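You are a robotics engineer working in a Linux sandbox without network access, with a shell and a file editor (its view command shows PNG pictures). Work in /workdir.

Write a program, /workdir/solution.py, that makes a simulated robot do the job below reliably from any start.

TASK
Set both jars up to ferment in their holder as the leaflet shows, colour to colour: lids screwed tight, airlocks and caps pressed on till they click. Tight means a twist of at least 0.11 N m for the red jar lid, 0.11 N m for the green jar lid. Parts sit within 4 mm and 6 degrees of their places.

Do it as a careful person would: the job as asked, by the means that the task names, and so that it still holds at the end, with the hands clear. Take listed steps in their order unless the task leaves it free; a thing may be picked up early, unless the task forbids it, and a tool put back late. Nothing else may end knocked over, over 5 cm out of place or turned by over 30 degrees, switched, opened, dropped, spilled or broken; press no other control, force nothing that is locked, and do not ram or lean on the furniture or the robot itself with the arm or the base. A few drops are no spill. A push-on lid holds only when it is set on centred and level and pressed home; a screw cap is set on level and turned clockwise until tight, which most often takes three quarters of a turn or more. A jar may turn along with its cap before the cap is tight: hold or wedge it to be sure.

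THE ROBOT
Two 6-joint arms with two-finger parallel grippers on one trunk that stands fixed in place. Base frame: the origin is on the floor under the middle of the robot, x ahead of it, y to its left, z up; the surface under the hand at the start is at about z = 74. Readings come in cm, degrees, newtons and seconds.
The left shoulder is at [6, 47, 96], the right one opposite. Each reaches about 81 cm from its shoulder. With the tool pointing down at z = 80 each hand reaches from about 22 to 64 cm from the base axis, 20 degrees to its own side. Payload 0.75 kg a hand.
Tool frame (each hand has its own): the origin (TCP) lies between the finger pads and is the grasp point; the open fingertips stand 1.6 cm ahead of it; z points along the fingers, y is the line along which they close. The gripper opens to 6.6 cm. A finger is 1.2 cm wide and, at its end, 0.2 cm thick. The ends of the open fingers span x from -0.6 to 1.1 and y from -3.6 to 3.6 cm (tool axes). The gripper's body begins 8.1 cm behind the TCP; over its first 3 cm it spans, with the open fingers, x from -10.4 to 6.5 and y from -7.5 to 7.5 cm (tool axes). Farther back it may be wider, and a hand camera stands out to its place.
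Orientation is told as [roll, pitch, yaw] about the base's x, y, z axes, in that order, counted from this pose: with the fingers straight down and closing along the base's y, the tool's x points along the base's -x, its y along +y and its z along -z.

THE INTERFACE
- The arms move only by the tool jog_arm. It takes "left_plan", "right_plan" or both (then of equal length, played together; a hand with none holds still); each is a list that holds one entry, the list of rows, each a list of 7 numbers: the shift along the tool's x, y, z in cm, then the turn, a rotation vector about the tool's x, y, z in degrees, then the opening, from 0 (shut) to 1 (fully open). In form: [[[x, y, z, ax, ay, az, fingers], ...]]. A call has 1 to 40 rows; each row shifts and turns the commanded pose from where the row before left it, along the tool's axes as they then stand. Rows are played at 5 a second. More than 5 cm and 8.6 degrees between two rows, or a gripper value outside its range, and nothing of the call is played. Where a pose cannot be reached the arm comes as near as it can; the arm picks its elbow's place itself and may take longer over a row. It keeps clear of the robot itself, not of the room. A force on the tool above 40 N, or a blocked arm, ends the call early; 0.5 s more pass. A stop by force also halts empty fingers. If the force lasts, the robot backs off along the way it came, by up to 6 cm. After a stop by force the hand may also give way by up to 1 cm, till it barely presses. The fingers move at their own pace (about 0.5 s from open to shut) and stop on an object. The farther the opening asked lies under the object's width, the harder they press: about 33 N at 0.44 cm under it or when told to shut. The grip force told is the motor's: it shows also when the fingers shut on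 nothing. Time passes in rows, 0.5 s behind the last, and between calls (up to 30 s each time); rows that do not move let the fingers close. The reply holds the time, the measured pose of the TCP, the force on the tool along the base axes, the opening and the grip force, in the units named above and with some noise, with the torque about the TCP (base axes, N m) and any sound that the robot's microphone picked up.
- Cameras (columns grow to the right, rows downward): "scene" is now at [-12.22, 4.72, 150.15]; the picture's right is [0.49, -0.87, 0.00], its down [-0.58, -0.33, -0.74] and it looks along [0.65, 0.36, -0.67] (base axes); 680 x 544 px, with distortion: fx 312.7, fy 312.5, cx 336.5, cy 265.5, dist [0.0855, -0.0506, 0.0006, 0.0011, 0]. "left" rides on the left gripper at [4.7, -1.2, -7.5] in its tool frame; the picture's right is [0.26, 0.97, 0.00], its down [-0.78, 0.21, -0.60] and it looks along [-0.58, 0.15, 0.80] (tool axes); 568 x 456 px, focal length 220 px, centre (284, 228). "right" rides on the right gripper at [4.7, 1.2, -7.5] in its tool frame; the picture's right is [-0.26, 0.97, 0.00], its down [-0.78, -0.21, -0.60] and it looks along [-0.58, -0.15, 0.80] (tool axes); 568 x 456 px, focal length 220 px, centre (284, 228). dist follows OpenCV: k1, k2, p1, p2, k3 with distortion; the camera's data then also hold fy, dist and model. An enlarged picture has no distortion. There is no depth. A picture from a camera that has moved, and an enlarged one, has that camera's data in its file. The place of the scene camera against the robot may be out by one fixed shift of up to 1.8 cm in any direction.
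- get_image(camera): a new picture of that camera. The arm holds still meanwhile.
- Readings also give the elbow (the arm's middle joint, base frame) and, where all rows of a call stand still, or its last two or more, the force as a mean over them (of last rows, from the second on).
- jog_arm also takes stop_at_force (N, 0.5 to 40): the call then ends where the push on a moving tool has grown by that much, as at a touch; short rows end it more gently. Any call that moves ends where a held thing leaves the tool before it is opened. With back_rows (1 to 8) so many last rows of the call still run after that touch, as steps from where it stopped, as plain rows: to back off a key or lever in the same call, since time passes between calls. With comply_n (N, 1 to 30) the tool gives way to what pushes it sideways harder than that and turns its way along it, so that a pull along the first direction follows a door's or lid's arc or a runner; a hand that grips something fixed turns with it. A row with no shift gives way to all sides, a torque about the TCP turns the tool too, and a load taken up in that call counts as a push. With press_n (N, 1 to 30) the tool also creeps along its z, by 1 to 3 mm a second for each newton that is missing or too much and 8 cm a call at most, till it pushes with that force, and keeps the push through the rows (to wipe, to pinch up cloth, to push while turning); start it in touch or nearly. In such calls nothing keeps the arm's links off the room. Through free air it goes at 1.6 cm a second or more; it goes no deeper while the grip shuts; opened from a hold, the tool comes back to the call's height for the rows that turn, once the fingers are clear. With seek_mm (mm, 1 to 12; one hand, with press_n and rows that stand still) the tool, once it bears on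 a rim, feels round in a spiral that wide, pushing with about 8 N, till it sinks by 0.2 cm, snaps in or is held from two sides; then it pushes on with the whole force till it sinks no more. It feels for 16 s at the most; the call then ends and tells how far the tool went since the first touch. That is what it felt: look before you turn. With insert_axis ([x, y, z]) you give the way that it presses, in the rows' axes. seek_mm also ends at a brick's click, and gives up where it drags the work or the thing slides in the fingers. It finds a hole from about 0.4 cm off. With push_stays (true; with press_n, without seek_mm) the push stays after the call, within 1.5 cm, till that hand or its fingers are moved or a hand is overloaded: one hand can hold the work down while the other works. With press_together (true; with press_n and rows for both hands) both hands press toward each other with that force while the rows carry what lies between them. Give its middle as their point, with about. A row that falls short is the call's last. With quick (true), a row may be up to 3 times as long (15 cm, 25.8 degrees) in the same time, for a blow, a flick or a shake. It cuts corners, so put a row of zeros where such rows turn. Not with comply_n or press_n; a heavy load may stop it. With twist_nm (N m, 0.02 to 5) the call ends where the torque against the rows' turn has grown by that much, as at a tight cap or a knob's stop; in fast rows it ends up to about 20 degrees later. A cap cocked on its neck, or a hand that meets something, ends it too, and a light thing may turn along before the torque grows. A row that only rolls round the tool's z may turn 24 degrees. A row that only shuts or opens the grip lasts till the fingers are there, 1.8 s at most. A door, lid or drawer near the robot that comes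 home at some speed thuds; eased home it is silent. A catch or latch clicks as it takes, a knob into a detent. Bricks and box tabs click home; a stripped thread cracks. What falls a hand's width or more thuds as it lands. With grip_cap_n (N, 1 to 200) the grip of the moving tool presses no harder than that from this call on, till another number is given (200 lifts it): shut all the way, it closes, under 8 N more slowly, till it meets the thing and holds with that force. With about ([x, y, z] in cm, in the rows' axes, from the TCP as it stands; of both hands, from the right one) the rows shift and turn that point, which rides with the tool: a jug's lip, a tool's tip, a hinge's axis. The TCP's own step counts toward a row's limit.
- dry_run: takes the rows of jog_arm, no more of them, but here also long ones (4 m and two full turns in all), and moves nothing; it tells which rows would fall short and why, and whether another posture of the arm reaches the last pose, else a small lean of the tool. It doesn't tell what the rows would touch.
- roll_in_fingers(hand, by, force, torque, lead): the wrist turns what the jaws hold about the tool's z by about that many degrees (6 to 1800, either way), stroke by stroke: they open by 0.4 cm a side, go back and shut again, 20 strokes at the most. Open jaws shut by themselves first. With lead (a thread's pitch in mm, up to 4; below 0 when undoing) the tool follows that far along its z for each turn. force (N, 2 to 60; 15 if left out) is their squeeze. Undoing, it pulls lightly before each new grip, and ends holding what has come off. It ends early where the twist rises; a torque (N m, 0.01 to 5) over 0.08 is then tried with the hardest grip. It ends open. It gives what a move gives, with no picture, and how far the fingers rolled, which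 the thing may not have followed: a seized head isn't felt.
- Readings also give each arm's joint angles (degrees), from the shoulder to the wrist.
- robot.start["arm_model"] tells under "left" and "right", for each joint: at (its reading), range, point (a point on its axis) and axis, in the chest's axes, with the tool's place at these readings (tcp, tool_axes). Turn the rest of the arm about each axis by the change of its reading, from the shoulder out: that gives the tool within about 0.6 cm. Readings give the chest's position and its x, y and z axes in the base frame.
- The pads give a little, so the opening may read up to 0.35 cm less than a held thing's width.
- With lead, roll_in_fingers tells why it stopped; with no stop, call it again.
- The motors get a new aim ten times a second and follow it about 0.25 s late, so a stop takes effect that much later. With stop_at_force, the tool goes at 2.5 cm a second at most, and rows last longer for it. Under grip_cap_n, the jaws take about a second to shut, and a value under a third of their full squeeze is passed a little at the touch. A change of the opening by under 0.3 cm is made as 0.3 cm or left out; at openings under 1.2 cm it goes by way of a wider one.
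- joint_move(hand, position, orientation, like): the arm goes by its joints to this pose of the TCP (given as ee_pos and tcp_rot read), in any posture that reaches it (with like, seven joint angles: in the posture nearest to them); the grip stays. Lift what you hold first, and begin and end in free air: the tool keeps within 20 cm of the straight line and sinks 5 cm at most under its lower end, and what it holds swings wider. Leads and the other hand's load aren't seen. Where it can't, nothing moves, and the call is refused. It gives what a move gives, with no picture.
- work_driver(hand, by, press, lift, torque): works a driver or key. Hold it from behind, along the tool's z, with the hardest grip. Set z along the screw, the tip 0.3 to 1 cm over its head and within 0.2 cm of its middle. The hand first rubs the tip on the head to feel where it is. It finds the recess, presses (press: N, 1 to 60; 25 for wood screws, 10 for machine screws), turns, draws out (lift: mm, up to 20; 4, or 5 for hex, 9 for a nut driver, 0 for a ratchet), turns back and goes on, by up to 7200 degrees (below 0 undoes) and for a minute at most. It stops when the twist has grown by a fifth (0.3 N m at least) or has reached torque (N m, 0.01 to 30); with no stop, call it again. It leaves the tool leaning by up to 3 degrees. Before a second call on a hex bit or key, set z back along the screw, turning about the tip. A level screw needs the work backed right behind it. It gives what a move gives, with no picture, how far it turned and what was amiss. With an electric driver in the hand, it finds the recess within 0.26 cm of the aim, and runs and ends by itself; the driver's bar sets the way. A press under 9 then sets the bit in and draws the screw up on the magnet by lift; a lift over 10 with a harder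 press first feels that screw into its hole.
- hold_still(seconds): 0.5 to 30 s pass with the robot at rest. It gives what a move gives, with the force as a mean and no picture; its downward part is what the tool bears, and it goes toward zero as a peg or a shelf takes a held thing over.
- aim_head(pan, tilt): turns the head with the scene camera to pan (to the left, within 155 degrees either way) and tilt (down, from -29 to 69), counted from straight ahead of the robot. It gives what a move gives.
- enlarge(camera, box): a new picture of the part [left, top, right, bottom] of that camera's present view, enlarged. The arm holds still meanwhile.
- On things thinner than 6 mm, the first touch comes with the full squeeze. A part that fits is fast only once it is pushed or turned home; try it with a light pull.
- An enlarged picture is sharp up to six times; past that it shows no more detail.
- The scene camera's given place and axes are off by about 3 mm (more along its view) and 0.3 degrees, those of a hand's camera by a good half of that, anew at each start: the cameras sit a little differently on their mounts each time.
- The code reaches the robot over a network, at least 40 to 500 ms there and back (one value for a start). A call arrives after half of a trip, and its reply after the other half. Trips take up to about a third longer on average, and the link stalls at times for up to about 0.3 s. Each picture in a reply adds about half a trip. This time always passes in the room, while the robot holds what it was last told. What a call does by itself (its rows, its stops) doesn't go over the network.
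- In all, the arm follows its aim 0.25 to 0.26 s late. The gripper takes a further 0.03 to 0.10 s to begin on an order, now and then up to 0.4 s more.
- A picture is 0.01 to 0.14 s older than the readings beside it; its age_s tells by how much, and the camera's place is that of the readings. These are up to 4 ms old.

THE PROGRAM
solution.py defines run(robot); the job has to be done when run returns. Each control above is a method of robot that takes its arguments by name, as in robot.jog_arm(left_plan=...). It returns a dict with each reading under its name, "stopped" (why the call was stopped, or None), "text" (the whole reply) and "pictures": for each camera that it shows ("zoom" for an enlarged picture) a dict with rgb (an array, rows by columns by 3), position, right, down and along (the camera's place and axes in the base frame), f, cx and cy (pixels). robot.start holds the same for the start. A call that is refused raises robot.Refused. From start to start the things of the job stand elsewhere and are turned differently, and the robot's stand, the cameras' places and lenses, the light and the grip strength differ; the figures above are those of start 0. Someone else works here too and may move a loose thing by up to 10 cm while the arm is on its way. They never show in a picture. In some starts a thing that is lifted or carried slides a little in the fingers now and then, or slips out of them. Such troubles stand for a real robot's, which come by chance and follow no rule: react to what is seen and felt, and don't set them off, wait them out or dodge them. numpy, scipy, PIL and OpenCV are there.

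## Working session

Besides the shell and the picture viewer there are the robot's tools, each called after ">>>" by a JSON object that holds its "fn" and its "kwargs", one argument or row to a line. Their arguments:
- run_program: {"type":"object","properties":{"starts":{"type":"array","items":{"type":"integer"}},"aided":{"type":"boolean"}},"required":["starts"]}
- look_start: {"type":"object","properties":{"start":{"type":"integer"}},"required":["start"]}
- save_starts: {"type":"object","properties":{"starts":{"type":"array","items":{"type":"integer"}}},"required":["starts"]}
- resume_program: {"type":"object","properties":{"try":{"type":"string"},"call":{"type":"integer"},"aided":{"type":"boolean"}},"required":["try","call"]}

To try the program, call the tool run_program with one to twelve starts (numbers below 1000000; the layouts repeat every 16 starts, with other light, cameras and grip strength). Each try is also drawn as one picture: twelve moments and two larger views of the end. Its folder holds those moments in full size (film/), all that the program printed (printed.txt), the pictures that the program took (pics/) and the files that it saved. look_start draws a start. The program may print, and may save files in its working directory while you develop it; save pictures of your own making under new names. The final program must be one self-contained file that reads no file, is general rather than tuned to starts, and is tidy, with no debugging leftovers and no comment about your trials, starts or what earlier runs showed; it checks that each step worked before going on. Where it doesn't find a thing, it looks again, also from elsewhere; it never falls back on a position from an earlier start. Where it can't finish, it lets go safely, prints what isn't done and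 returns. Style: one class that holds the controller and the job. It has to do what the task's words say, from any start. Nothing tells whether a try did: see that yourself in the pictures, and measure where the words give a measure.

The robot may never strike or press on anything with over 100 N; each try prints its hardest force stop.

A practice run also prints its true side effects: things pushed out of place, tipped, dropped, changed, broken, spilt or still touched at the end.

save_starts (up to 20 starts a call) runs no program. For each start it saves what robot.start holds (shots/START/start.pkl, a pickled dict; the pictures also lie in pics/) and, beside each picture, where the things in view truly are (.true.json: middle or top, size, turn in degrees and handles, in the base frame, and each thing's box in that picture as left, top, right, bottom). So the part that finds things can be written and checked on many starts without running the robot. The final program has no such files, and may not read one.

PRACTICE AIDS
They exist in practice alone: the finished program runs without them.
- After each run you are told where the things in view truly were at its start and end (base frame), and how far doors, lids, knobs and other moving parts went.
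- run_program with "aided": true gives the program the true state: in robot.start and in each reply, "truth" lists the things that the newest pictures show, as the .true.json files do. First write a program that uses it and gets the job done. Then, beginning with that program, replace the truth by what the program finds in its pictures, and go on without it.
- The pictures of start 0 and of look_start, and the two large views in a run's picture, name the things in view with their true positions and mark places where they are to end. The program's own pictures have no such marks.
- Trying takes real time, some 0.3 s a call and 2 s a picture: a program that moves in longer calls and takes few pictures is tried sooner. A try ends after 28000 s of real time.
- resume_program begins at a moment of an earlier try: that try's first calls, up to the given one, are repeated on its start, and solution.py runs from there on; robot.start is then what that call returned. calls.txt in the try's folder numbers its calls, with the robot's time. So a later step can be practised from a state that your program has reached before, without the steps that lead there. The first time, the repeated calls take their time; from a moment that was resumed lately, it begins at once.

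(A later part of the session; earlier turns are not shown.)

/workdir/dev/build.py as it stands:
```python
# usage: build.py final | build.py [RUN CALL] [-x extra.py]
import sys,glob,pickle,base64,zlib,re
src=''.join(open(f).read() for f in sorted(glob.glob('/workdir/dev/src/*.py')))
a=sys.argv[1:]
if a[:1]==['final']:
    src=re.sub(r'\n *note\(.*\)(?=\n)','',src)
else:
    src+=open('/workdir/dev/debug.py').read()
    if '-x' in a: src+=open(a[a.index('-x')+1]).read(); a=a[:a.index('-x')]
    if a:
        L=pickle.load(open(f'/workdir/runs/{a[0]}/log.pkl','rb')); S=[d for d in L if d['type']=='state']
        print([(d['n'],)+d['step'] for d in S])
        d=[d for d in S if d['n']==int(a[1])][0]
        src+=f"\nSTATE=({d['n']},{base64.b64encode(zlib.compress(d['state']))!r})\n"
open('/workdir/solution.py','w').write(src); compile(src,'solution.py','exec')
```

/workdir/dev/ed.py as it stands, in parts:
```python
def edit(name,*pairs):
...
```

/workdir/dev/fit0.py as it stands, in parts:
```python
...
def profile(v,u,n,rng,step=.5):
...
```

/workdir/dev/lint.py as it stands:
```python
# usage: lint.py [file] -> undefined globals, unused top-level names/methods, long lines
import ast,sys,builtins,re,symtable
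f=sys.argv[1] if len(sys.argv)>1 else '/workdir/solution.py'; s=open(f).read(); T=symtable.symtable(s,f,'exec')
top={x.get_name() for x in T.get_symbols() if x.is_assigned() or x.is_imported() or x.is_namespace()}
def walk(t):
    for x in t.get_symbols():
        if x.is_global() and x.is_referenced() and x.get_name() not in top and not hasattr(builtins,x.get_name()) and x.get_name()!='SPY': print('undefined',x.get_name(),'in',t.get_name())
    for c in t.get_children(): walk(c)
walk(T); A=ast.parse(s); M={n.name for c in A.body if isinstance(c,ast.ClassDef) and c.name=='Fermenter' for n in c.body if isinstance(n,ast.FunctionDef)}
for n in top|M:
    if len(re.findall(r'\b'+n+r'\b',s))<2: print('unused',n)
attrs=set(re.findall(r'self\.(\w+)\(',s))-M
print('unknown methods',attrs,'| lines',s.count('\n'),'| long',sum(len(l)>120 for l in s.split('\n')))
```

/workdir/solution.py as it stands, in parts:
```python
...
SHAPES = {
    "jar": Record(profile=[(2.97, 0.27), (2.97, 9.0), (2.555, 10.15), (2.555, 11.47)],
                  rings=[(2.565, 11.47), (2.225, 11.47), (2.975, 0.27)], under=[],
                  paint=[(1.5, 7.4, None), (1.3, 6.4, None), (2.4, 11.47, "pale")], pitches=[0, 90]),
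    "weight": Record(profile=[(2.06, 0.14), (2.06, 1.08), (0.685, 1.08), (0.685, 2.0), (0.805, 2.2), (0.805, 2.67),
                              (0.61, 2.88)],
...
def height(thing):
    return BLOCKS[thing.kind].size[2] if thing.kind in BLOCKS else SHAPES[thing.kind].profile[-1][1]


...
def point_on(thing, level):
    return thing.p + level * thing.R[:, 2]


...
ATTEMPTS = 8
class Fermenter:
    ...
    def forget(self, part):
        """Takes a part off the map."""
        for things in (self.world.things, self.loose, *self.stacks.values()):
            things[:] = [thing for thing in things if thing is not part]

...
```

```bash
cd /workdir; cat dev/src/c_survey.py
```

```text
# ---------------------------------------------------------------- the map of the table

TABLE_AREA = (17.0, 90.0, -36.0, 72.0)
TABLE_MIDDLE = np.array([50.0, 15.0, TABLE])
TILE = (200, 160)
REACH = 75.0


def tile_boxes(camera):
    """Overlapping boxes of the head camera's picture that together show the place of work."""
    corners = np.array([(x, y, TABLE) for x in (19, 50, 82) for y in (-32, 15, 64)] + [(78, 60, 87)])
    pixels = project(camera, corners)
    low, high = np.maximum(pixels.min(0) - 8, 0), np.minimum(pixels.max(0) + 8, camera.size)
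    columns, rows = (np.linspace(a, b - size, int(np.ceil((b - a - 20) / (size - 20)))).astype(int).tolist()
                     for a, b, size in zip(low, high, TILE))
    return [[x, y, x + TILE[0], y + TILE[1]] for x in columns for y in rows]


def mosaic(tiles):
    """Joins pictures from one place into a view that looks straight down, a millimetre to the pixel."""
    near, far, right, left = TABLE_AREA
    eye, size = tiles[0].eye, np.array([10 * (left - right), 10 * (far - near)], int)
    camera = Record(eye=eye, axes=np.array([[0.0, -1, 0], [-1, 0, 0], [0, 0, -1]]), f=10 * (eye[2] - TABLE),
                    centre=10 * np.array([left - eye[1], far - eye[0]]), size=size)
    ground = back_project(camera, np.indices(size[::-1]).reshape(2, -1).T[:, ::-1], TABLE)
    total, weights = 0.0, 1e-6
    for tile in tiles:
        pixels = np.clip(project(tile, ground), -9, 9999).reshape(size[1], size[0], 2).astype(np.float32)
        weight = np.clip(np.minimum(pixels, tile.size - 1 - pixels).min(2, keepdims=True), 0, 40) ** 2
        total = total + cv2.remap(tile.rgb, pixels, None, cv2.INTER_LINEAR) * weight
        weights = weights + weight
    rgb = np.round(total / weights).astype(np.uint8)
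    return make_view(camera, rgb, white_balance(rgb))


def resting(kind, colour, place, pitch=0, yaw=0):
    """A thing on the table with its middle over this place, its axis tipped by pitch towards yaw."""
    thing = make_thing(kind, colour, [place[0], place[1], TABLE], rotation(0, 0, yaw) @ rotation(0, pitch, 0))
    axis = thing.R[:, 2]
    lift = max(0, *[r * span(axis) - z * axis[2] for r, z in SHAPES[kind].profile])
    return moved(thing, lift * UP - height(thing) / 2 * axis * [1, 1, 0])


def all_round(kind, colour, place, pitch, step):
    """The ways for a thing to rest at this place and pitch, at yaws a step apart."""
    return [resting(kind, colour, place, pitch, yaw) for yaw in range(0, 360, step if pitch % 180 else 360)]


def spot(view, kind, colour, pitch=0, centre=TABLE_MIDDLE):
    """Looks all over a mosaic for a thing resting on the table; returns the fit that it confirms best."""
    turns, tint = kind in BLOCKS or pitch % 180 > 0, FILLING[colour] if kind == "jar" else colour or "pale"
    if kind in BLOCKS:
        marks = [("red", (-5.5, -4, 3)), ("green", (5.5, -4, 3))] if kind == "holder" else [("dark", (-3.5, 0, 2))]
        forms = [(make_thing(kind, None, centre, rotation(0, 0, yaw)), tint, rotation(0, 0, yaw) @ at)
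                 for tint, at in marks for yaw in range(0, 360, 6)]
    elif turns:
        levels = (2.7, 7.3) if kind == "jar" else [SHAPES[kind].profile[-1][1] / 2]
        forms = [(thing, tint, point_on(thing, level) - centre)
                 for thing in all_round(kind, colour, centre, pitch, 12) for level in levels]
    else:
        marks = {"jar": [(0, 0, 7)], "float": [(0, 0, 3.1)]}.get(kind, [(-1.6, 0, 1.3), (1.6, 0, 1.3)])
        forms = [(resting(kind, colour, centre, pitch), tint, np.array(at)) for at in marks]
    seeds = {tint: 4 * np.argwhere((colour_map(view, tint) & ~view.hidden)[::4, ::4])[:, ::-1] for _, tint, _ in forms}
    guesses = []
    for thing, tint, at in forms:
        pixels = seeds[tint][::len(seeds[tint]) * len(forms) // 120000 + 1]
        shifts = back_project(view, pixels, TABLE + at[2]) - at - centre
        shifts = shifts[np.minimum(*[span(centre + shifts - shoulder) for shoulder in SHOULDER.values()]) < REACH]
        points, channels, weights = template(view, [thing], 70)
        motion = pixel_motion(view, points, centre)[..., :3].reshape(-1, 3)
        flow = (shifts @ motion.T).reshape(len(shifts), len(points), 2)
        cues = sample(view, 3 if turns else 1.5, (project(view, points) + flow).astype(np.float32), channels) * weights
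        scores = cues[:, channels < SLOPES].sum(1) * (0.1 + cues[:, channels >= SLOPES].sum(1))
        guesses += [(scores[i], thing, shifts[i]) for i in np.argsort(-scores)[:600 // len(forms)]]
    shortlist = []
    for _, thing, shift in sorted(guesses, key=lambda guess: -guess[0]):
        guess = moved(thing, shift)
        if len(shortlist) < 7 and all(span(guess.p - t.p) > 1.5 or abs(guess.R - t.R).max() > 0.4 for t in shortlist):
            shortlist.append(guess)
    spread = np.array([0.5, 0.5, 0, 0, 0, 7 * turns])
    return surest(fit(view, [guess], spread, middle(guess), tries=[1200]) for guess in shortlist)


def surest(results):
    return max(results, key=lambda result: result.quality, default=Record(quality=0.0))


def spot_from_hand(view, world, kind, colour):
    """Looks in a picture from a hand camera for a part that is not on the map, or only as clutter."""
    flat, tidy = mosaic([view]), Record(**{**vars(world), "clutter": np.empty((0, 3))})
    for thing in world.things:
        hide(flat, silhouette(flat, thing, 2))
    centre = back_project(view, [view.centre], TABLE)[0]
    result = surest(spot(flat, kind, colour, pitch, centre) for pitch in SHAPES[kind].pitches)
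    if result.quality < 0.45 or room_to(tidy, middle(result.thing)[None]) < 0.8:
        return Record(quality=0.0)
    return fit(view, result.things, np.array([0.4, 0.4, 0.1, 0, 0, 4 * is_lying(result.thing)]), middle(result.thing))


def underside(view, thing):
    """How much of the rim that only an upturned part shows is in the picture."""
    pixels = project(view, circle(*SHAPES[thing.kind].under[0], 48)[0] @ thing.R.T + thing.p)
    return np.mean(edge_offsets(view, pixels, unit(pixels - pixels.mean(0)), 3)[1] > 0.05)


def find_pose(views, part):
    """The best fit of that way of resting, near where the part is mapped, which these close views confirm best.

    Either way up a part has much the same outline, so edges that show on its underside count extra.
    """
    options = []
    for pitch in SHAPES[part.kind].pitches:
        for guess in all_round(part.kind, part.colour, middle(part), pitch, 30):
            spread = np.array([0.8, 0.8, 0.15, 0, 0, 10 * is_lying(guess)])
            results = [fit(view, [guess], spread, middle(guess), tries=[1500]) for view in views]
            quality = np.mean([result.quality + (pitch == 180 and 0.2 * underside(view, result.thing))
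                               for view, result in zip(views, results)])
            options.append(Record(quality=quality, best=surest(results)))
    return surest(options).best


def find_leaflets(view):
    """The leaning sheets, as the two ends of their foot lines, and the part of the picture that they cover."""
    pale = cv2.morphologyEx(colour_map(view, "pale").astype(np.uint8), cv2.MORPH_CLOSE, np.ones((7, 7)))
    pale = cv2.morphologyEx(pale, cv2.MORPH_OPEN, np.ones((3, 3)))
    pale[:40] = 0
    leaflets, covered = [], np.zeros(pale.shape, np.uint8)
    for contour in cv2.findContours(pale, cv2.RETR_EXTERNAL, cv2.CHAIN_APPROX_NONE)[0]:
        if cv2.contourArea(contour) < 6000 or contour[:, 0, 1].min() > 100:
            continue
        column, row = contour[::2, 0].T
        rim = back_project(view, contour[::2, 0], TABLE)
        ahead = (np.roll(rim, -4, 0) - np.roll(rim, 4, 0))[:, 1] < -1.2
        ahead &= view.cues[row, column, :SLOPES].max(1) > 240
        if ahead.sum() < 20:
            continue
        votes = []
        for yaw in np.arange(-25, 25, 0.5):
            depth = rim[ahead] @ heading(yaw)
            agree = (abs(depth[:, None] - depth) < 0.2).sum(1)
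            votes.append((agree.max(), yaw, depth[agree.argmax()]))
        _, yaw, depth = max(votes)
        on_foot = rim[abs(rim @ heading(yaw) - depth) < 0.4] @ heading(yaw + 90)
        ends = np.array([depth * heading(yaw) + side * heading(yaw + 90) + TABLE * UP
                         for side in (on_foot.min(), on_foot.max())])
        leaflets.append(Record(foot=ends.mean(0), R=rotation(0, 0, yaw), half=np.ptp(on_foot) / 2))
        top = ends + LEAFLET.height * (UP + np.tan(np.radians(LEAFLET.lean)) * heading(yaw))
        cv2.fillConvexPoly(covered, cv2.convexHull(project(view, np.vstack([ends, top])).astype(np.int32)), 1)
    return leaflets, cv2.dilate(covered, np.ones((5, 5))) > 0


def find_clutter(view, things):
    """Columns (x, y, top) of whatever else stands among or beyond the things: not wood, and not accounted for."""
    odd = ~colour_map(view, "wood") | colour_map(view, "bean") | (view.image.max(2) < 35)
    odd = cv2.morphologyEx((odd & ~view.hidden).astype(np.uint8), cv2.MORPH_OPEN, np.ones((5, 5)))
    odd = np.pad(cv2.dilate(odd, np.ones((9, 9))), 1)
    near, right, _ = np.min([thing.p for thing in things], axis=0)
    cells = np.array([(x, y, TABLE) for x in np.arange(max(near, 26), 80) for y in np.arange(right, TABLE_AREA[3])])
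    top, solid = np.zeros(len(cells)), True
    for level in np.arange(0.0, 5.6, 0.5):
        column, row = np.clip(project(view, cells + level * UP) + 1.5, 0, view.size + 1).astype(int).T
        solid = solid & (odd[row, column] > 0)
        top[solid] = level
    return (cells + np.outer(top, UP))[top > 0.9]


def find_holder(view, earlier, stacked):
    """The holder; as jars in it may hide its labels, it is looked for together with them, first where it was."""
    def fit_filled(holder, reach, tries):
        stacks, below_lids = stacked(holder).values(), Record(**vars(view))
        for thing in [thing for stack in stacks for thing in stack[2:]]:
            hide(below_lids, silhouette(view, thing, 3))
        body = [holder] + [stack[0] for stack in stacks if stack]
        return fit(below_lids, body, np.array([reach, reach, 0, 0, 0, 3 * reach]), middle(holder), tries=tries)

    results = [fit_filled(earlier.holder, 0.5, [1200])] if earlier else []
    if not results or results[0].quality < 0.6:
        spotted = spot(view, "holder", None)
        results += [fit_filled(spotted.thing, 0.5, [1200])] if spotted.quality else []
        results += [fit_filled(fit_filled(earlier.holder, 5, [9000] * 4).thing, 0.5, [1200])] if earlier else []
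    if surest(results).quality < 0.45:
        raise RuntimeError("the holder is not to be seen")
    return surest(results).thing


def find_things(view, wanted, known, mirages, later):
    """Finds the wanted (kind, colour) things, first where they are known to have been.

    On a later look the others may have fallen over, and one that shows nowhere may only be hidden.
    mirages were taken for parts before, but proved from close by to be none.
    """
    order, things, unseen = ["jar", "lid", "airlock", "weight", "cap", "float"], [], []
    sought, rest = sorted(wanted, key=lambda entry: order.index(entry[0])), Record(**vars(view))

    def keep(thing):
        things.append(thing)
        hide(view, silhouette(view, thing, 2))
        hide(rest, view.hidden)

    for mirage in mirages:
        hide(rest, silhouette(view, mirage, 0))
    for thing in known:
        result = fit(view, [thing], np.array([0.6, 0.6, 0, 0, 0, 5 * is_lying(thing)]), middle(thing))
        if result.quality > 0.68:
            keep(result.thing)
            sought.remove((thing.kind, thing.colour))
        else:
            unseen.append(thing)
    for kind, colour in sought:
        result = surest(spot(rest, kind, colour, pitch) for pitch in SHAPES[kind].pitches[:None if later else 1])
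        same = [thing for thing in unseen if (thing.kind, thing.colour) == (kind, colour)]
        note(kind, colour, "q%.2f" % result.quality, result.quality and middle(result.thing), result.quality and round(pitch_of(result.thing)), len(same))
        if result.quality > (0.68 if same else 0.6):
            keep(result.thing)
        elif same:
            keep(same[0])
            unseen = [thing for thing in unseen if thing is not same[0]]
    rack = spot(view, "rack", None)
    if rack.quality > 0.6:
        keep(rack.thing)
    return things


def read_table(view, wanted, known, earlier, stacked):
    """Finds the holder, the wanted (kind, colour) things, the leaflets and other clutter in the head's mosaic.

    known are the loose parts on the earlier such map, if any; stacked gives, for a holder, the parts that stand in it.
    """
    sag = earlier.sag if earlier else 0.0
    view.eye = view.eye - sag * UP
    hide(view, find_leaflets(view)[1])
    holder = find_holder(view, earlier, stacked)
    if not earlier:
        level = fit(view, [holder], [2, 2, 1.5, 0, 0, 3], middle(holder), tries=()).shift
        sag, holder, view.eye = level[2], moved(holder, level * [1, 1, 0]), view.eye - level[2] * UP
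    table = Record(holder=holder, sag=sag, leaflets=earlier.leaflets if earlier else find_leaflets(view)[0])
    for thing in sum(stacked(holder).values(), []):
        hide(view, silhouette(view, thing, 3))
    table.mirages = earlier.mirages if earlier else []
    table.things = find_things(view, wanted, known, table.mirages, later=earlier is not None)
    hide(view, silhouette(view, holder, 2))
    table.clutter = find_clutter(view, table.things + [holder])
    table.ground = earlier.ground if earlier else [middle(thing) for thing in table.things + [holder]]
    return table
```

```bash
cd /workdir; sed -n 1,380p dev/src/f_job.py
```

```text
# ---------------------------------------------------------------- the controller and the job

TIGHT = 0.11
WAIST_PLAY = 0.2
RUN_UP = np.array([0.4, 1.0, 1.5])
NUDGES = [0.0, 0.0, -0.07, 0.07, 0.0, -0.13, 0.13]
CLICKING = ("airlock", "cap")
FINGERTIP = np.array([0.85, 0.0, 1.6])
RIM_OPENING = 2.8
ATTEMPTS = 8


class Fermenter:
    """Drives the arms through the leaflet's steps; a step that goes wrong raises RuntimeError and is tried anew."""

    def __init__(self, robot):
        self.robot, self.reading = robot, robot.start
        self.troubles = RuntimeError, ValueError, cv2.error, robot.Refused
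        self.arms = {name: Record(name=name, aim=None, command=None, side=1, bias=np.zeros((2, 6)), balks=[],
                                  opening=FULL_OPENING, held=None, hold=None,
                                  lens=None, gains=None, errors=np.zeros(15), sightings=[]) for name in SHOULDER}
        self.left = self.arms["left"]
        self.world, self.holder, self.loose, self.stacks = None, None, [], {colour: [] for colour in FILLING}
        self.step, self.done, self.clicked, self.troubled = None, [], False, True

    # ---- moving

    def take_over(self, arm):
        """Makes the arm's command the pose in which it stands."""
        arm.aim = self.joints(arm)
        arm.command = p, R = forward(arm.name, arm.aim)[:2]
        if arm.lens is None:
            arm.lens = camera_of(self.robot.start["pictures"][arm.name])
            arm.lens.eye, arm.lens.axes = (arm.lens.eye - p) @ R, arm.lens.axes @ R
        with suppress(self.robot.Refused):
            self.reading = self.robot.joint_move(hand=arm.name, position=self.reading[arm.name + "_ee_pos"],
                                                 orientation=self.reading[arm.name + "_tcp_rot"])

    def joints(self, arm):
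        R = Rotation.from_euler("xyz", self.reading[arm.name + "_tcp_rot"], degrees=True).as_matrix() @ TOOL_DOWN
        return inverse(arm.name, np.array(self.reading[arm.name + "_ee_pos"]), R)

    def pose(self, arm):
        return pose_of(arm, self.joints(arm))

    def command(self, arm, aims):
        """Plays rows that take the arm's command through these joint angles."""
        rows, grip = [], 0.0 if arm.held else arm.opening / FULL_OPENING
        for aim in aims:
            step = step_to(arm, aim)
            for q in between(arm.aim, aim, int(max(np.linalg.norm(step[:3]) / 4.5, np.linalg.norm(step[3:]) / 8)) + 1):
                (p, R), row = arm.command, np.round(step_to(arm, q), 2)
                arm.aim, arm.command = q, (p + R @ row[:3], R @ rotation(*row[3:]))
                rows.append([*row.tolist(), grip])
        for first in range(0, len(rows), 40):
            self.reading = self.robot.jog_arm(**{arm.name + "_plan": [rows[first:first + 40]]})
            self.clicked |= "snap" in self.reading["text"] or "click" in self.reading["text"]
            short = [told for name, told in self.reading.items() if "out of reach" in name]
            if short:
                arm.balks.append(self.joints(arm))
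            if short or self.reading["stopped"]:
                reason = self.reading["stopped"] or short[0]
                self.take_over(arm)
                raise RuntimeError(f"the {arm.name} arm was stopped: {reason}")
        if arm.held and not self.grips(arm):
            raise RuntimeError(f"the {name_of(arm.held)} is not between the fingers")

    def grips(self, arm):
        return abs(self.reading[arm.name + "_opening"] - arm.hold.width) < 0.5

    def move(self, arm, path, push=0.0, learn=0.0):
        """Takes the joints along the path, allowing for their friction and for a downward push of the tool.

        With learn, that share of the error at the end goes into the model of the friction.
        """
        start = last = self.joints(arm)
        push -= weight_of(arm.held)
        way, aims = np.zeros(6), []
        for q in path:
            turning = abs(q - last) > 0.04
            way, last = np.where(turning, np.sign(q - last), way), np.where(turning, q, last)
            aims += [at - lag(arm, at, way) + yielding(arm, at, push) for at in ([q] if aims else [start, q])]
        self.command(arm, aims + aims[-1:])
        reached = self.joints(arm)
        error = np.clip(reached - path[-1], -0.6, 0.6) * ((reached - start) * way > 0.3)
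        arm.bias += learn * error * [way > 0, way < 0]

    def ease_off(self, arm):
        """Takes the push off whatever the tool bears on."""
        self.move(arm, [self.joints(arm)])

    def slide(self, arm, p, R, step=1.0, **options):
        """Moves the tool along a straight line."""
        p0, R0 = self.pose(arm)
        turn = rotvec(R @ R0.T)
        shares = between(0, 1, int(max(np.linalg.norm(p - p0) / step, np.linalg.norm(turn) / 4)) + 1)
        self.move(arm, [joints_for(arm, p0 + (p - p0) * s, rotation(*turn * s) @ R0) for s in shares], **options)

    def shift(self, arm, offset, **options):
        p, R = self.pose(arm)
        self.slide(arm, p + offset, R, **options)

    def creep(self, arm, offset):
        """Shifts the tool a little, as nearly by offset as can be done without turning shoulder or elbow back.

        The arm follows small shifts smoothly but small turns only in jerks, and a joint that turns back sticks.
        """
        p, R, _ = forward(arm.name, arm.aim)
        J = wrist_motion(arm.name, arm.aim)
        waist, _, elbow = np.linalg.solve(J, offset)
        if waist * arm.side < -0.05:
            arm.side, waist = -arm.side, waist / 2 - WAIST_PLAY * arm.side
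        elbow = np.clip(elbow, 0.0, offset[2] / J[2, 2])
        shift = J @ [arm.side * max(waist * arm.side, 0.0), (offset[2] - J[2, 2] * elbow) / J[2, 1], elbow]
        self.command(arm, [inverse(arm.name, p + share * shift, R) for share in (0.5, 1, 1)])

    def swing_through(self, arm, corners):
        """Moves from corner to corner by the joints, easing in and out."""
        path = []
        for a, b in zip(corners, corners[1:]):
            if abs(b - a).max() > 0.1:
                count = int(np.linalg.norm((b - a) * [1, 1, 1, 0.4, 0.5, 0.4]) / (2.5 if arm.held else 3.5)) + 2
                path += [a + (b - a) * np.sin(angle) ** 2 for angle in between(0, np.pi / 2, count)]
        self.move(arm, path + corners[-1:], learn=0.3)

    def travel(self, arm, goal, touching=()):
        """Moves round what is on the map; after a trouble, high enough for a jar that may stand anywhere."""
        room = 1.5 if arm.held else 3.5
        floor = (TABLE + 16 + (arm.held is not None and height(arm.held))) * self.troubled
        self.swing_through(arm, plan_route(arm, self.world, self.joints(arm), goal, touching, room, floor))

    def park(self, arm):
        start, place = self.joints(arm), PARKED[arm.name]
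        goal = inverse(arm.name, place, tool_axes(bearing(place - SHOULDER[arm.name]), 25 * (arm.held is not None)))
        if abs(goal - start).max() < 3:
            return
        if self.world:
            self.travel(arm, goal)
        else:
            self.swing_through(arm, [start, start - [0, 6, 0, 0, 0, 0], goal])

    def set_fingers(self, arm, opening):
        arm.held, arm.opening = None, opening
        self.command(arm, [arm.aim])

    # ---- seeing

    def table_picture(self):
        """The mosaic of the table from the head camera, the arms being out of its way."""
        for arm in self.arms.values():
            self.park(arm)
        self.reading = self.robot.aim_head(pan=15, tilt=50)
        camera = camera_of(self.robot.get_image(camera="scene")["pictures"]["scene"])
        replies = [self.robot.enlarge(camera="scene", box=box) for box in tile_boxes(camera)]
        return mosaic([camera_of(reply["pictures"]["zoom"]) for reply in replies])

    def survey(self):
        """Maps the table: the holder with what is in it, the loose parts, and what else is in the way."""
        absent = sum(self.stacks.values(), [arm.held for arm in self.arms.values() if arm.held])
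        wanted = [(kind, own_colour(kind, colour)) for kind in PARTS for colour in FILLING]
        for thing in absent:
            wanted.remove((thing.kind, thing.colour))
        table = read_table(self.table_picture(), wanted, self.loose, self.world, self.stacked)
        self.loose = [thing for thing in table.things if thing.kind in PARTS]
        self.holder, self.stacks = table.holder, self.stacked(table.holder)
        table.things = sum(self.stacks.values(), [table.holder] + table.things)
        self.world = table
        note("loose", [name_of(thing) for thing in self.loose])

    def stacked(self, holder):
        """The parts that are in place, as they stand if the holder is here."""
        return {colour: [moved(thing, (mouth_of(holder, colour) - stack[0].p) * [1, 1, 0]) for thing in stack]
                for colour, stack in self.stacks.items()}

    def forget(self, part):
        """Takes a part off the map."""
        for things in (self.world.things, self.loose, *self.stacks.values()):
            things[:] = [thing for thing in things if thing is not part]

    def look(self, arm, points=None):
        """A view from the hand camera, enlarged round the points, with the fingers taken out."""
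        self.reading = self.robot.hold_still(seconds=0.5)
        q = self.joints(arm)
        camera = hand_camera(arm, q)
        box = [0, 0, *map(int, camera.size)] if points is None else frame_round(camera, points)
        picture = self.robot.enlarge(camera=arm.name, box=box)["pictures"]["zoom"]
        told = camera_of(picture)
        camera.f, camera.centre, camera.size, camera.q = told.f, told.centre, told.size, q
        view = make_view(camera, picture["rgb"], white_balance(picture["rgb"]) if arm.gains is None else arm.gains)
        p, R = pose_of(arm, q)
        fingers = [hull_mask(view, finger_points(self.reading[arm.name + "_opening"], side) @ R.T + p, int(view.f / 40))
                   for side in (-1, 1)]
        grey = np.ptp(view.image, axis=2) < 14 + 0.12 * view.image.max(2)
        dark = cv2.morphologyEx(((view.image.max(2) < 85) & grey).astype(np.uint8), cv2.MORPH_OPEN, np.ones((3, 3)))
        hide(view, cv2.dilate(dark * (fingers[0] | fingers[1]), np.ones((7, 7))) > 0)
        return view

    def calibrate(self, arm):
        """Learns how far the arm truly is from its readings, by looking at the mapped things from all sides."""
        gains = []
        for q in viewpoints(arm, self.world, np.array([middle(thing) for thing in self.world.things]), 8):
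            self.travel(arm, q)
            view = self.look(arm)
            gains.append(white_balance(view.rgb))
            near = [thing for thing in self.world.things
                    if np.linalg.norm(thing.p - view.eye) < 45 and in_frame(view, middle(thing)[None], 0)[0]]
            doubt = 1 / (1 + len(arm.sightings)) ** 0.7
            spread = doubt * np.array([1.5, 1.5, 1.5, 4, 4, 4])
            result = fit(view, near, spread, view.eye, tries=[int(9000 * doubt)] * 2)
            if result.quality > 0.5:
                points = np.vstack([outline(thing, view.eye)[0][::6] for thing in near])
                seen = (points - view.eye) @ result.turn.T + view.eye + result.shift
                arm.sightings.append((view.q, points[shows(view, seen)], project(view, seen[shows(view, seen)])))
                arm.errors = solve_errors(arm)
        arm.gains = np.median(gains, axis=0)
        if len(arm.sightings) < 4:
            arm.errors, arm.sightings = np.zeros(15), []
            raise RuntimeError(f"the {arm.name} hand's camera does not see what the head saw")

    def use(self, arm):
        """Makes an arm ready for work, the other being out of its way."""
        for other in self.arms.values():
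            if other is not arm:
                self.park(other)
        if not arm.sightings:
            self.calibrate(arm)

    def scout(self, kind, colour):
        """Looks all over the table, with one hand camera after the other, for a part that the head does not see."""
        places = np.array([(x, y, TABLE) for x in range(26, 70, 10) for y in range(-20, 56, 10)])
        for arm in self.arms.values():
            self.use(arm)
            for q in viewpoints(arm, self.world, places, 8):
                self.travel(arm, q)
                view = self.look(arm)
                result = spot_from_hand(view, self.world, kind, colour)
                if result.quality > 0.62:
                    self.loose.append(result.thing)
                    self.world.things.append(result.thing)
                    return [result.thing]
        raise RuntimeError(f"no {name_of(Record(kind=kind, colour=colour))} is to be seen")

    def find(self, arm, thing):
        """Looks closely at a thing that should rest in view and puts its place right; returns the correction."""
        view = self.look(arm, surroundings(thing, 1.5))
        result = fit(view, [thing], np.array([0.5, 0.5, 0.15, 0, 0, 4 * is_lying(thing)]), middle(thing))
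        if result.quality < 0.55:
            self.forget(thing)
            raise RuntimeError(f"the {name_of(thing)} is not where it was")
        thing.p, thing.R = result.thing.p, result.thing.R
        return np.linalg.norm(result.shift)

    def inspect(self, part):
        """Looks at a part from several sides, to tell which way up it has come to rest."""
        arm, views = self.arms["left" if part.p[1] > 0 else "right"], []
        self.use(arm)
        for q in viewpoints(arm, self.world, middle(part)[None], 3):
            self.travel(arm, q)
            views.append(self.look(arm, surroundings(part, 2.5)))
        if views:
            result = find_pose(views, part)
            note("pose", "q%.2f" % result.quality, "pitch %.0f" % pitch_of(result.thing), middle(result.thing))
            if result.quality < 0.62:
                self.forget(part)
                self.world.mirages.append(part)
                raise RuntimeError(f"the {name_of(part)} is not where it seemed to be")
            part.p, part.R = result.thing.p, result.thing.R

    def regard(self, arm):
        """Looks whether the held part has slid in the fingers, and notes how it sits now; returns how far it slid."""
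        view = self.look(arm, surroundings(moved(arm.held, *self.pose(arm)), 3))
        p, R = pose_of(arm, view.q)
        held = moved(arm.held, p, R)
        result = fit_held(view, held, p, R)
        slide = np.linalg.norm(result.thing.p - held.p)
        if result.quality < 0.55 or slide < 0.4:
            return 0.0
        arm.held = moved(result.thing, -p @ R, R.T)
        return slide

    def measure(self, close=False):
        """Finds, in one picture, how the held part sits in the fingers and where the mouth for it is.

        From close above, the part hides most of the mouth, and the picture mainly tells its place to the side.
        """
        arm, base = self.left, self.base()
        held = moved(arm.held, *self.pose(arm))
        rim = self.mouth() + circle(radius(base) + 0.8 if base.kind in SHAPES else 5.5, -0.8 - 2 * close, 12)[0]
        view = self.look(arm, np.vstack([surroundings(held, 0.6), rim]))
        p, R = pose_of(arm, view.q)
        result = fit_held(view, moved(arm.held, p, R), p, R)
        if result.quality < 0.45:
            raise RuntimeError(f"the {name_of(held)} does not sit in the fingers as it should")
        arm.held = moved(result.thing, -p @ R, R.T)
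        hide(view, silhouette(view, result.thing, 4))
        ray = self.mouth() - view.eye
        start = ray * (mouth_level(held.kind) - self.mouth()[2]) / ray[2] * (not close)
        spread = [0.02, 0.15, 0.02, 0, 0, 0] if close else [0.4, 0.4, 0.13, 0.5, 0.5, base.kind == "holder"]
        result = fit(view, [moved(base, start)], np.array(spread), self.mouth() + start, bearing(R[:, 1]) - 90)
        if result.quality > 0.48:
            for thing in self.stack() or [base]:
                thing.p = thing.p + start + result.shift
        elif not close:
            raise RuntimeError(f"the {name_of(base)} is not where it was")

    def check(self):
        """Makes sure that the part put in last is there; returns it as seen."""
        part = self.stack()[-1]
        view = self.look(self.left, surroundings(part, 2.5))
        result = fit(view, [part], np.array([0.3, 0.3, 0.3, 3, 3, 0]), middle(part))
        if result.quality < (0.37 if part.kind == "float" else 0.55) or result.shift[2] > 0.8:
            self.forget(part)
            raise RuntimeError(f"the {name_of(part)} is not in its place")
        return result.thing

    # ---- the step in hand

    def stack(self):
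        return self.stacks[self.step.colour]

    def base(self):
        """The thing whose mouth takes the part."""
        return next(thing for thing in [self.holder] + self.stack() if thing.kind == PARTS[self.step.kind].base)

    def mouth(self):
        return mouth_of(self.base(), self.step.colour)

    def miss(self):
        """The way from the held part's foot sideways to the line that it is to come down, and up to the mouth."""
        p, R = self.pose(self.left)
        way = self.mouth() + self.step.nudge - p - R @ self.left.held.p
        return way + self.step.slant * max(-way[2], 0)

    def depth(self):
        return self.miss()[2]

    def is_in(self):
        return any(thing.kind == self.step.kind for thing in self.stack())

    def is_lost(self):
        """Whether the map lacks a part such as the step needs."""
        colour = own_colour(self.step.kind, self.step.colour)
        return sum((t.kind, t.colour) == (self.step.kind, colour) for t in self.world.things) < (1 if colour else 2)

    def enter(self):
        """Maps the step's part as being in its place."""
        kind, colour = self.step.kind, self.step.colour
        part = make_thing(kind, own_colour(kind, colour), self.mouth() - PARTS[kind].seated * UP)
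        self.stack().append(part)
        self.world.things.append(part)
        self.step.turned, self.step.twists, self.step.tight = 0.0, [], False
        return part

    # ---- fetching

    def take_hold(self, part, grasp):
        arm = grasp.arm
        self.set_fingers(arm, grasp.hold.opening)
        p, R = aim_at(grasp, part)
        back = stand_off(part.kind, R)
        self.travel(arm, joints_for(arm, p + back, R))
        if self.find(arm, part) > 0.6:
            self.slide(arm, aim_at(grasp, part)[0] + back, R)
            self.find(arm, part)
        p, R = aim_at(grasp, part)
        self.slide(arm, p + 0.3 * back, R, learn=0.5)
        self.slide(arm, p, R, step=0.4, learn=0.3)
        note("grasp error", self.pose(arm)[0] - p, "force", self.reading[arm.name + "_ft_force"])
        if self.reading[arm.name + "_ft_force"][2] > 5:
            self.ease_off(arm)
            note("eased", self.pose(arm)[0] - p, "force", self.reading[arm.name + "_ft_force"])
        p, R = self.pose(arm)
        arm.held, arm.hold = moved(part, -p @ R, R.T), grasp.hold
        arm.held.p[1] = 0.0
        self.command(arm, [arm.aim])
        note("width", self.reading[arm.name + "_opening"])

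    def pick(self, part, grasp):
        """Lifts a part off the table; a jar that slides through the fingers is put back before it falls."""
        arm = grasp.arm
```

```bash
cd /workdir; sed -n 380,730p dev/src/f_job.py
```

```text
        arm = grasp.arm
        self.use(arm)
        self.take_hold(part, grasp)
        self.forget(part)
        self.draw_in(arm, part)
        self.shift(arm, 3 * UP)
        if part.kind == "jar" and not has_fallen(part) and self.regard(arm) > 1.5:
            self.put_down(Record(release=grasp, spot=part))
            raise RuntimeError(f"the {name_of(part)} slid in the fingers")

    def draw_in(self, arm, part):
        """Slides a held part nearer over the table if it is too heavy to be lifted so far out."""
        q = self.joints(arm)
        excess = loads(arm.name, q, weight_of(part))[0] - MOST_HEAVE
        if excess > 0:
            ways = [-(2 + 5.5 * excess) * heading(q[0] + angle) / heading(angle)[0] for angle in (0, -20, 20, -40, 40)]
            rooms = [room_to(self.world, part.p + UP + np.outer([0.5, 1], way)) for way in ways]
            way = ways[np.minimum(rooms, radius(part) + 1).argmax()]
            self.shift(arm, way, step=0.4)
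            part.p = part.p + way

    def put_down(self, plan):
        """Sets the held part on the table at the plan's spot."""
        arm, spot = plan.release.arm, plan.spot
        p, R = grasp_pose(actual_hold(arm), spot, plan.release.turn)
        self.travel(arm, joints_for(arm, p + 2.5 * UP, R))
        if self.regard(arm):
            p, R = grasp_pose(actual_hold(arm), spot, plan.release.turn)
        self.slide(arm, p - 0.1 * UP, R, step=0.4)
        self.let_go(arm, arm.hold.opening)
        if round(pitch_of(spot)) in SLANTS[1:]:
            spot = resting(spot.kind, spot.colour, middle(spot))
        self.loose.append(spot)
        self.world.things.append(spot)
        self.shift(arm, stand_off(spot.kind, R))
        self.find(arm, spot)

    def let_go(self, arm, opening):
        with suppress(RuntimeError):
            self.ease_off(arm)
        self.set_fingers(arm, opening)

    def ferry(self, part, plan):
        self.pick(part, plan.grasp)
        self.put_down(plan)

    def set_upright(self, part):
        """Turns a fallen part over; how it then lies has to be seen anew."""
        plan = plan_righting(self.arms, self.world, part)
        if plan.cost == np.inf:
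            raise RuntimeError(f"neither hand can set the {name_of(part)} upright")
        note("righting", plan.grasp.arm.name, plan.grasp.hold.tilt, "cost %.1f" % plan.cost, "pitch %.0f" % pitch_of(plan.spot), plan.spot.p)
        self.ferry(part, plan)
        raise RuntimeError(f"the {name_of(part)} had fallen over")

    def clear_ahead(self):
        """Moves those parts out of the holder's way that no hand could take once it is being filled."""
        near = [part for part in self.loose if span(part.p - self.holder.p) < 25 and not has_fallen(part)]
        for part in [part for part in near if part.kind != "jar"]:
            stacks = [stack_up_to(self.holder, colour, part.kind) for colour in FILLING]
            gone = list(PARTS)[:list(PARTS).index(part.kind)]
            later = with_things(self.world, sum(stacks, [t for t in self.world.things if t.kind not in gone]))
            hindrance = cheapest(ferry_grasps(self.arms, later, part)).cost
            note(name_of(part), "later costs %.1f" % hindrance)
            if hindrance > 8:
                grasps = ferry_grasps(self.arms, self.world, part)
                mouth = stacks[0][-1].p + PARTS[part.kind].seated * UP
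                seatings = plan_seatings(self.left, later, part, mouth, stacks[0] + [self.holder])
                crowded = with_things(self.world, sum(stacks, self.world.things))
                plan = plan_ferry(crowded, part, grasps, partial(plan_direct, self.left, seatings[:2]))
                if plan.cost < np.inf and plan.grasp.cost < hindrance - 3:
                    self.ferry(part, plan)

    def fetch(self):
        """Takes the step's part, by way of a handier place if need be, in a hold in which it can be seated."""
        arm, step, colour = self.left, self.step, own_colour(self.step.kind, self.step.colour)
        parts = [part for part in self.loose if (part.kind, part.colour) == (step.kind, colour)]
        parts = [part for part in parts if not has_fallen(part)] or parts or self.scout(step.kind, colour)
        for part in parts:
            if step.attempts > 1 or has_fallen(part):
                self.inspect(part)
            if has_fallen(part):
                self.set_upright(part)
        seatings = plan_seatings(arm, self.world, parts[0], self.mouth(), self.stack() + [self.holder], step.tried)
        if not seatings:
            raise RuntimeError(f"the arm cannot bring the {step.kind} to the {step.colour} jar")
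        plan, part = min(((plan_direct(arm, seatings, self.world, part), part) for part in parts),
                         key=lambda option: option[0].cost)
        if plan.cost > seatings[0].cost + 7:
            grasps = ferry_grasps(self.arms, self.world, part)
            detour = plan_ferry(self.world, part, grasps, partial(plan_direct, arm, seatings[:2]))
            if detour.cost < plan.cost:
                self.ferry(part, detour)
                plan, part = plan_direct(arm, seatings, self.world, detour.spot), detour.spot
        if plan.cost == np.inf:
            raise RuntimeError(f"neither hand can get at the {name_of(part)}")
        note("tilt", plan.seating.hold.tilt, "cost %.1f" % plan.cost)
        step.seating = plan.seating
        self.pick(part, plan.grasp)

    # ---- seating

    def hover(self):
        """The pose that has the held part upright on its line over the mouth, both in sight of the hand camera."""
        over = make_thing(self.step.kind, None, self.mouth() + PARTS[self.step.kind].gap * (UP + self.step.slant))
        return grasp_pose(actual_hold(self.left), over, self.step.seating.turn)

    def run_up(self):
        """Brings the held part to its line, every big joint going the way in which it is to go on from there.

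        The line slants so that shoulder and elbow can steer the part to either side of it without turning back.
        """
        arm, step = self.left, self.step
        q = joints_for(arm, *self.hover())
        by_shoulder, by_elbow = descents(arm.name, q)
        slope = np.clip((by_shoulder + by_elbow) / 2, -0.22, 0.12)
        step.slant, step.across = -slope * heading(q[0]), heading(q[0] + 90)
        for _ in range(4):
            p, R = self.hover()
            self.slide(arm, p - 0.15 * step.across - wrist_motion(arm.name, q) @ RUN_UP, R)
            self.slide(arm, p - 0.15 * step.across, R, step=0.4, learn=0.4)
            self.measure()
            lean, miss, arm.side = np.degrees(span(self.pose(arm)[1] @ arm.held.R[:, 2])), self.miss(), 1
            steer = slope + miss @ heading(q[0]) / max(-miss[2] - 0.3, 0.3)
            note("miss", miss, "radial %.2f across %.2f" % (miss @ heading(q[0]), miss @ step.across), "lean %.1f" % lean, "steer %.2f in %.2f %.2f" % (steer, by_elbow, by_shoulder))
            if lean < 1.5 and span(miss) < 0.7 and miss[2] < -1 and by_elbow + 0.04 < steer < by_shoulder - 0.04:
                return

    def lower(self, depth):
        """Brings the held part down its line in small steps, to this depth or till it meets something."""
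        play, behind, free = PARTS[self.step.kind].play, 0.0, self.reading["left_ft_force"][2]
        for _ in range(40):
            miss = self.miss()
            drop = np.clip(depth - miss[2], 0, 0.15 if abs(miss[2]) < 0.5 else 0.3)
            at_rim, push = -0.15 < miss[2] < 0.45, self.reading["left_ft_force"][2] - free
            met = push > 4.5 or behind > 0.2 + 2 * play if at_rim else behind > (0.2 if push > 4.5 else 0.7)
            if abs(miss @ self.step.across) > 0.55 * play and -0.8 < miss[2] < -0.15:
                drop = 0.0
            elif drop < 0.07 or met or miss[2] > -0.15 and span(miss) > 0.35:
                return
            most = 0.12 if miss[2] < -0.15 else 0.06
            steer = np.clip(0.6 * miss, -most, most) - self.step.slant * np.clip(-miss[2], 0, drop)
            self.creep(self.left, np.r_[steer[:2], -drop])
            behind = max(0.0, behind + 0.85 * drop - (self.depth() - miss[2]))
            note("  sink" if depth > 0 else "  creep", self.miss(), "behind %.2f" % behind, self.reading["left_ft_force"])

    def line_up(self):
        """Brings the held part close over its mouth; tells whether it is well in line."""
        play = PARTS[self.step.kind].play
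        self.run_up()
        for _ in range(4):
            self.lower(-0.45)
            self.measure(close=True)
            miss = self.miss()
            across = miss @ self.step.across
            note("close miss", miss, "across %.2f" % across)
            if span(miss - across * self.step.across) > play + 0.05 or miss[2] > -0.15:
                return span(miss) < play
            if abs(across) < 0.7 * play and miss[2] > -0.8:
                return True
        return False

    def seat(self):
        """Puts the held part into its mouth, aiming a little differently each time that it catches on the rim."""
        arm, step, reach = self.left, self.step, PARTS[self.step.kind].reach
        p, R = self.hover()
        self.travel(arm, joints_for(arm, p + 1.5 * UP, R), self.stack() + [self.holder])
        step.tried.append(arm.hold.tilt)
        nudges = list(NUDGES)
        for _ in range(12):
            step.nudge, self.clicked = nudges[0] * heading(step.seating.turn), False
            if self.line_up():
                self.lower(reach)
                if self.depth() > max(reach - 0.3, 0.45):
                    return self.enter()
                nudges.append(nudges.pop(0))
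            self.shift(arm, (max(self.depth(), 0) + 0.6) * UP, step=0.4)
        raise RuntimeError(f"the {name_of(arm.held)} does not go in")

    def screw(self):
        """Turns the lid clockwise, stroke by stroke, pressing on it so that the jar stays put."""
        arm, step, (first, last) = self.left, self.step, self.step.seating.arc
        if not arm.held:
            self.take_hold(self.stack()[-1], Record(arm=arm, hold=step.seating.hold, turn=step.seating.turn, aside=0))
        hold, turn = actual_hold(arm), step.seating.turn
        foot = self.mouth() + (step.nudge - self.miss()) * [1, 1, 0] - PARTS["lid"].reach * UP

        def arc(start, end):
            lid = make_thing("lid", None, foot - min(step.turned / 900, 0.6) * UP)
            turns = between(start, end, int(abs(end - start) / 6) + 1)
            return [joints_for(arm, *grasp_pose(hold, lid, at)) for at in turns]

        for _ in range(int(1200 / (first - last)) + 1):
            self.move(arm, arc(turn, last), push=np.interp(step.turned, [400, 430, 700, 900], [5, 12, 12, 15]))
            twist = self.reading["left_torque"][2]
            step.twists += [twist] * int(step.turned < 300)
            step.turned += turn - last
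            note("turned %.0f depth %.2f" % (step.turned, self.depth()), self.reading["left_torque"], self.reading["left_ft_force"], self.reading["left_opening"])
            margin = np.interp(step.turned, [650, 950], [2.0, 1.3])
            step.tight = step.turned > 590 and twist - np.median(step.twists) > margin * TIGHT
            if step.tight:
                return
            self.let_go(arm, FULL_OPENING)
            self.move(arm, arc(last, first))
            arm.held, turn = hold.held, first
            self.command(arm, [arm.aim])
        raise RuntimeError(f"the {step.colour} lid does not come tight")

    def press(self, most, give):
        """Pushes straight down, harder and harder, until there is a click or the tool has sunk by give."""
        arm, (start, R) = self.left, self.pose(self.left)
        aim = start
        for push in np.arange(3, most + 1, 2.5):
            p = self.pose(arm)[0]
            if self.clicked or start[2] - p[2] > give or self.reading["left_ft_force"][2] > 35:
                return
            aim = np.r_[(aim + 0.6 * (start - p))[:2], p[2] - 0.1]
            self.slide(arm, aim, R, push=push)
            note("push", push, self.pose(arm)[0] - start, self.reading["left_ft_force"])

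    def look_from_above(self):
        """Takes the empty hand over the part put in last and checks it; returns the pose that touches its top."""
        arm, part = self.left, self.stack()[-1]
        top = point_on(part, height(part))
        seatings = plan_seatings(arm, self.world, make_thing("cap", None, top), top, self.stack() + [self.holder])
        if not seatings:
            raise RuntimeError(f"the arm cannot get over the {name_of(part)}")
        R = tool_axes(seatings[0].turn, seatings[0].hold.tilt)
        self.set_fingers(arm, FULL_OPENING)
        self.travel(arm, joints_for(arm, top - R @ FINGERTIP + stand_off("cap", R), R))
        return point_on(self.check(), height(part)) - R @ FINGERTIP, R

    def press_from_above(self):
        """Presses the part home with a fingertip on either side of its top: harder than a grip on it can."""
        arm, (p, R) = self.left, self.look_from_above()
        self.set_fingers(arm, RIM_OPENING)
        self.slide(arm, p + 1.2 * UP, R, learn=0.5)
        self.slide(arm, p + 0.2 * UP, R, step=0.3)
        note("press error", self.pose(arm)[0] - p)
        self.press(26, 1.3)
        self.let_go(arm, RIM_OPENING)
        self.shift(arm, 1.2 * UP)
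        self.set_fingers(arm, FULL_OPENING)
        self.slide(arm, p + stand_off("cap", R), R)

    def withdraw(self):
        """Lets go of the part that is in, and draws back to where the hand camera sees it."""
        arm, kind = self.left, PARTS[self.step.kind]
        self.let_go(arm, min(kind.width + kind.release, FULL_OPENING))
        self.shift(arm, 2.5 * UP, step=0.6)
        self.set_fingers(arm, FULL_OPENING)
        self.shift(arm, stand_off(self.step.kind, self.pose(arm)[1]) - 1.5 * UP)

    # ---- the job

    def install(self):
        """Does what is left to do of the step."""
        arm, step = self.left, self.step
        step.attempts += 1
        if step.seating and not self.is_in() and self.is_lost():
            part = self.enter()
            try:
                self.look_from_above()
            except RuntimeError:
                self.forget(part)
        if not self.is_in():
            self.fetch()
            self.seat()
        if step.kind == "lid" and not step.tight:
            self.screw()
        if arm.held:
            if step.kind in CLICKING:
                self.press(18, PARTS[step.kind].seated - self.depth() + 0.2)
            self.withdraw()
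        if step.kind in CLICKING and not self.clicked:
            self.press_from_above()
        self.check()
        if step.kind in CLICKING and not self.clicked:
            raise RuntimeError(f"the {step.colour} {step.kind} does not click")
        self.done.append((step.kind, step.colour))

    def free_hands(self):
        """Opens the fingers that have lost their part, or that hold one which is in."""
        for arm in self.arms.values():
            if arm.held and arm is self.left and self.step and self.is_in():
                self.withdraw()
            elif arm.held and not self.grips(arm):
                self.set_fingers(arm, arm.hold.opening)
                self.shift(arm, 3 * UP)

    def empty_hands(self):
        """Sets down on the table what the hands still hold."""
        for arm in self.arms.values():
            if arm.held:
                plan = plan_release(arm, self.world, actual_hold(arm))
                if plan.cost == np.inf:
                    raise RuntimeError(f"there is no room for the {name_of(arm.held)}")
                self.put_down(plan)

    def prepare(self):
        with suppress(RuntimeError):
            self.use(self.arms["right"])
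        self.use(self.left)
        self.clear_ahead()

    def stand_clear(self):
        self.empty_hands()
        for arm in self.arms.values():
            self.park(arm)

    def persist(self, action):
        """Tries an action, with a new map and empty hands after each trouble; tells whether it got done."""
        for _ in range(ATTEMPTS):
            try:
                if self.troubled:
                    self.survey()
                    self.troubled = False
                    self.empty_hands()
                action()
                return True
            except self.troubles as trouble:
                print("Trouble:", trouble)
                note("TROUBLE", trouble, "" if type(trouble) is RuntimeError else traceback.format_exc())
                self.troubled = True
                with suppress(*self.troubles):
                    self.free_hands()
        return False

    def accomplish(self, kind, colour):
        """Does one step of the leaflet for one jar; tells whether it got done."""
        self.step = Record(kind=kind, colour=colour, seating=None, nudge=0.0, slant=0.0, tried=[], attempts=0)
        return self.persist(self.install)

    def run(self):
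        for arm in self.arms.values():
            self.take_over(arm)
        if self.persist(self.prepare):
            colours = sorted(FILLING, key=lambda colour: -span(mouth_of(self.holder, colour) - SHOULDER["left"]))
            for kind in PARTS:
                colours = [colour for colour in colours if self.accomplish(kind, colour)]
        if not self.persist(self.stand_clear):
            with suppress(*self.troubles):
                self.stand_clear()
        undone = [f"{kind} ({colour})" for kind in PARTS for colour in FILLING if (kind, colour) not in self.done]
        print("Not done: " + ", ".join(undone) if undone else "Both jars are set up.")


def run(robot):
    Fermenter(robot).run()
```

```bash
cd /workdir/dev; grep -n "def height" -A4 src/*.py; grep -n "JAR_SIDE" -B1 -A3 src/*.py; cat ed.py
```

```text
src/b_vision.py:58:def height(thing):
src/b_vision.py-59-    return BLOCKS[thing.kind].size[2] if thing.kind in BLOCKS else SHAPES[thing.kind].profile[-1][1]
src/b_vision.py-60-
src/b_vision.py-61-
src/b_vision.py-62-def radius(thing):
src/b_vision.py-34-# The colours of a jar on its side, clear of its label and of its dull foot.
src/b_vision.py:35:JAR_SIDE = [(1.8, 2.4, None), (1.0, 3.0, None), (1.8, 7.3, None), (1.0, 7.3, None), (1.6, 10.9, "pale")]
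src/b_vision.py-36-LEAFLET = Record(lean=27.0, height=26.5, depth=19.5)
src/b_vision.py-37-COLOURS = ["red", "green", "beet", "bean", "pale", "dark", "wood"]
src/b_vision.py-38-FILLING = {"red": "beet", "green": "bean"}
--
src/b_vision.py-139-        own = FILLING[thing.colour] if thing.kind == "jar" else thing.colour
src/b_vision.py:140:        samples = JAR_SIDE if thing.kind == "jar" and is_lying(thing) else SHAPES[thing.kind].paint
src/b_vision.py-141-        patches = [(circle(r, z, int(5 + 5 * r))[0], colour or own) for r, z, colour in samples]
src/b_vision.py-142-    points = np.vstack([points for points, _ in patches]) @ thing.R.T + thing.p
src/b_vision.py-143-    return points, np.concatenate([np.full(len(points), COLOURS.index(colour)) for points, colour in patches])
def edit(name,*pairs):
    path=name if '/' in name else f'/workdir/dev/src/{name}.py'; s=open(path).read()
    for a,b in zip(pairs[::2],pairs[1::2]):
        if isinstance(a,tuple):
            i=s.index(a[0]); j=s.index(a[1],i); s=s[:i]+b+s[j:]
        else:
            assert s.count(a)==1,(s.count(a),a); s=s.replace(a,b)
    open(path,'w').write(s)
```

```bash
cd /workdir/dev; python3 - <<'E'
from ed import edit
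edit('c_survey','''        levels = (2.7, 7.3) if kind == "jar" else [SHAPES[kind].profile[-1][1] / 2]
        forms = [(thing, tint, point_on(thing, level) - centre)
                 for thing in all_round(kind, colour, centre, pitch, 12) for level in levels]
''','''        forms = [(thing, tint, point_on(thing, level) - centre) for thing in all_round(kind, colour, centre, pitch, 12)
                 for level in ((2.7, 7.3) if kind == "jar" else [height(thing) / 2])]
''')
edit('f_job','ATTEMPTS = 8','ATTEMPTS = 10','''            if result.quality < 0.62:
                self.forget(part)''','''            if result.quality < (0.57 if part.kind == "jar" else 0.62):
                self.forget(part)''')
E
cd /workdir; python3 dev/build.py final; python3 dev/lint.py; grep -n "note(\|traceback\|pickle\|open(" solution.py; wc solution.py; cp solution.py dev/final_064.py; rm -rf dev/src_ctx15; cp -r dev/src dev/src_ctx15; diff dev/final_061.py solution.py
```

```text
unused __init__
unknown methods set() | lines 1922 | long 0
 1922 12051 96984 solution.py
150,151c150,151
< # The colours of a jar on its side, clear of its label.
< JAR_SIDE = [(1.8, 1.2, None), (1.8, 1.9, None), (1.8, 7.5, None), (1.6, 10.7, "pale")]
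---
> # The colours of a jar on its side, clear of its label and of its dull foot.
> JAR_SIDE = [(1.8, 2.4, None), (1.0, 3.0, None), (1.8, 7.3, None), (1.0, 7.3, None), (1.6, 10.9, "pale")]
518,519c518,519
<         forms = [(thing, tint, (point_on(thing, 1.5) if kind == "jar" else middle(thing)) - centre)
<                  for thing in all_round(kind, colour, centre, pitch, 12)]
---
>         forms = [(thing, tint, point_on(thing, level) - centre) for thing in all_round(kind, colour, centre, pitch, 12)
>                  for level in ((2.7, 7.3) if kind == "jar" else [height(thing) / 2])]
1219c1219
< ATTEMPTS = 8
---
> ATTEMPTS = 10
1470c1470
<             if result.quality < 0.62:
---
>             if result.quality < (0.57 if part.kind == "jar" else 0.62):
```

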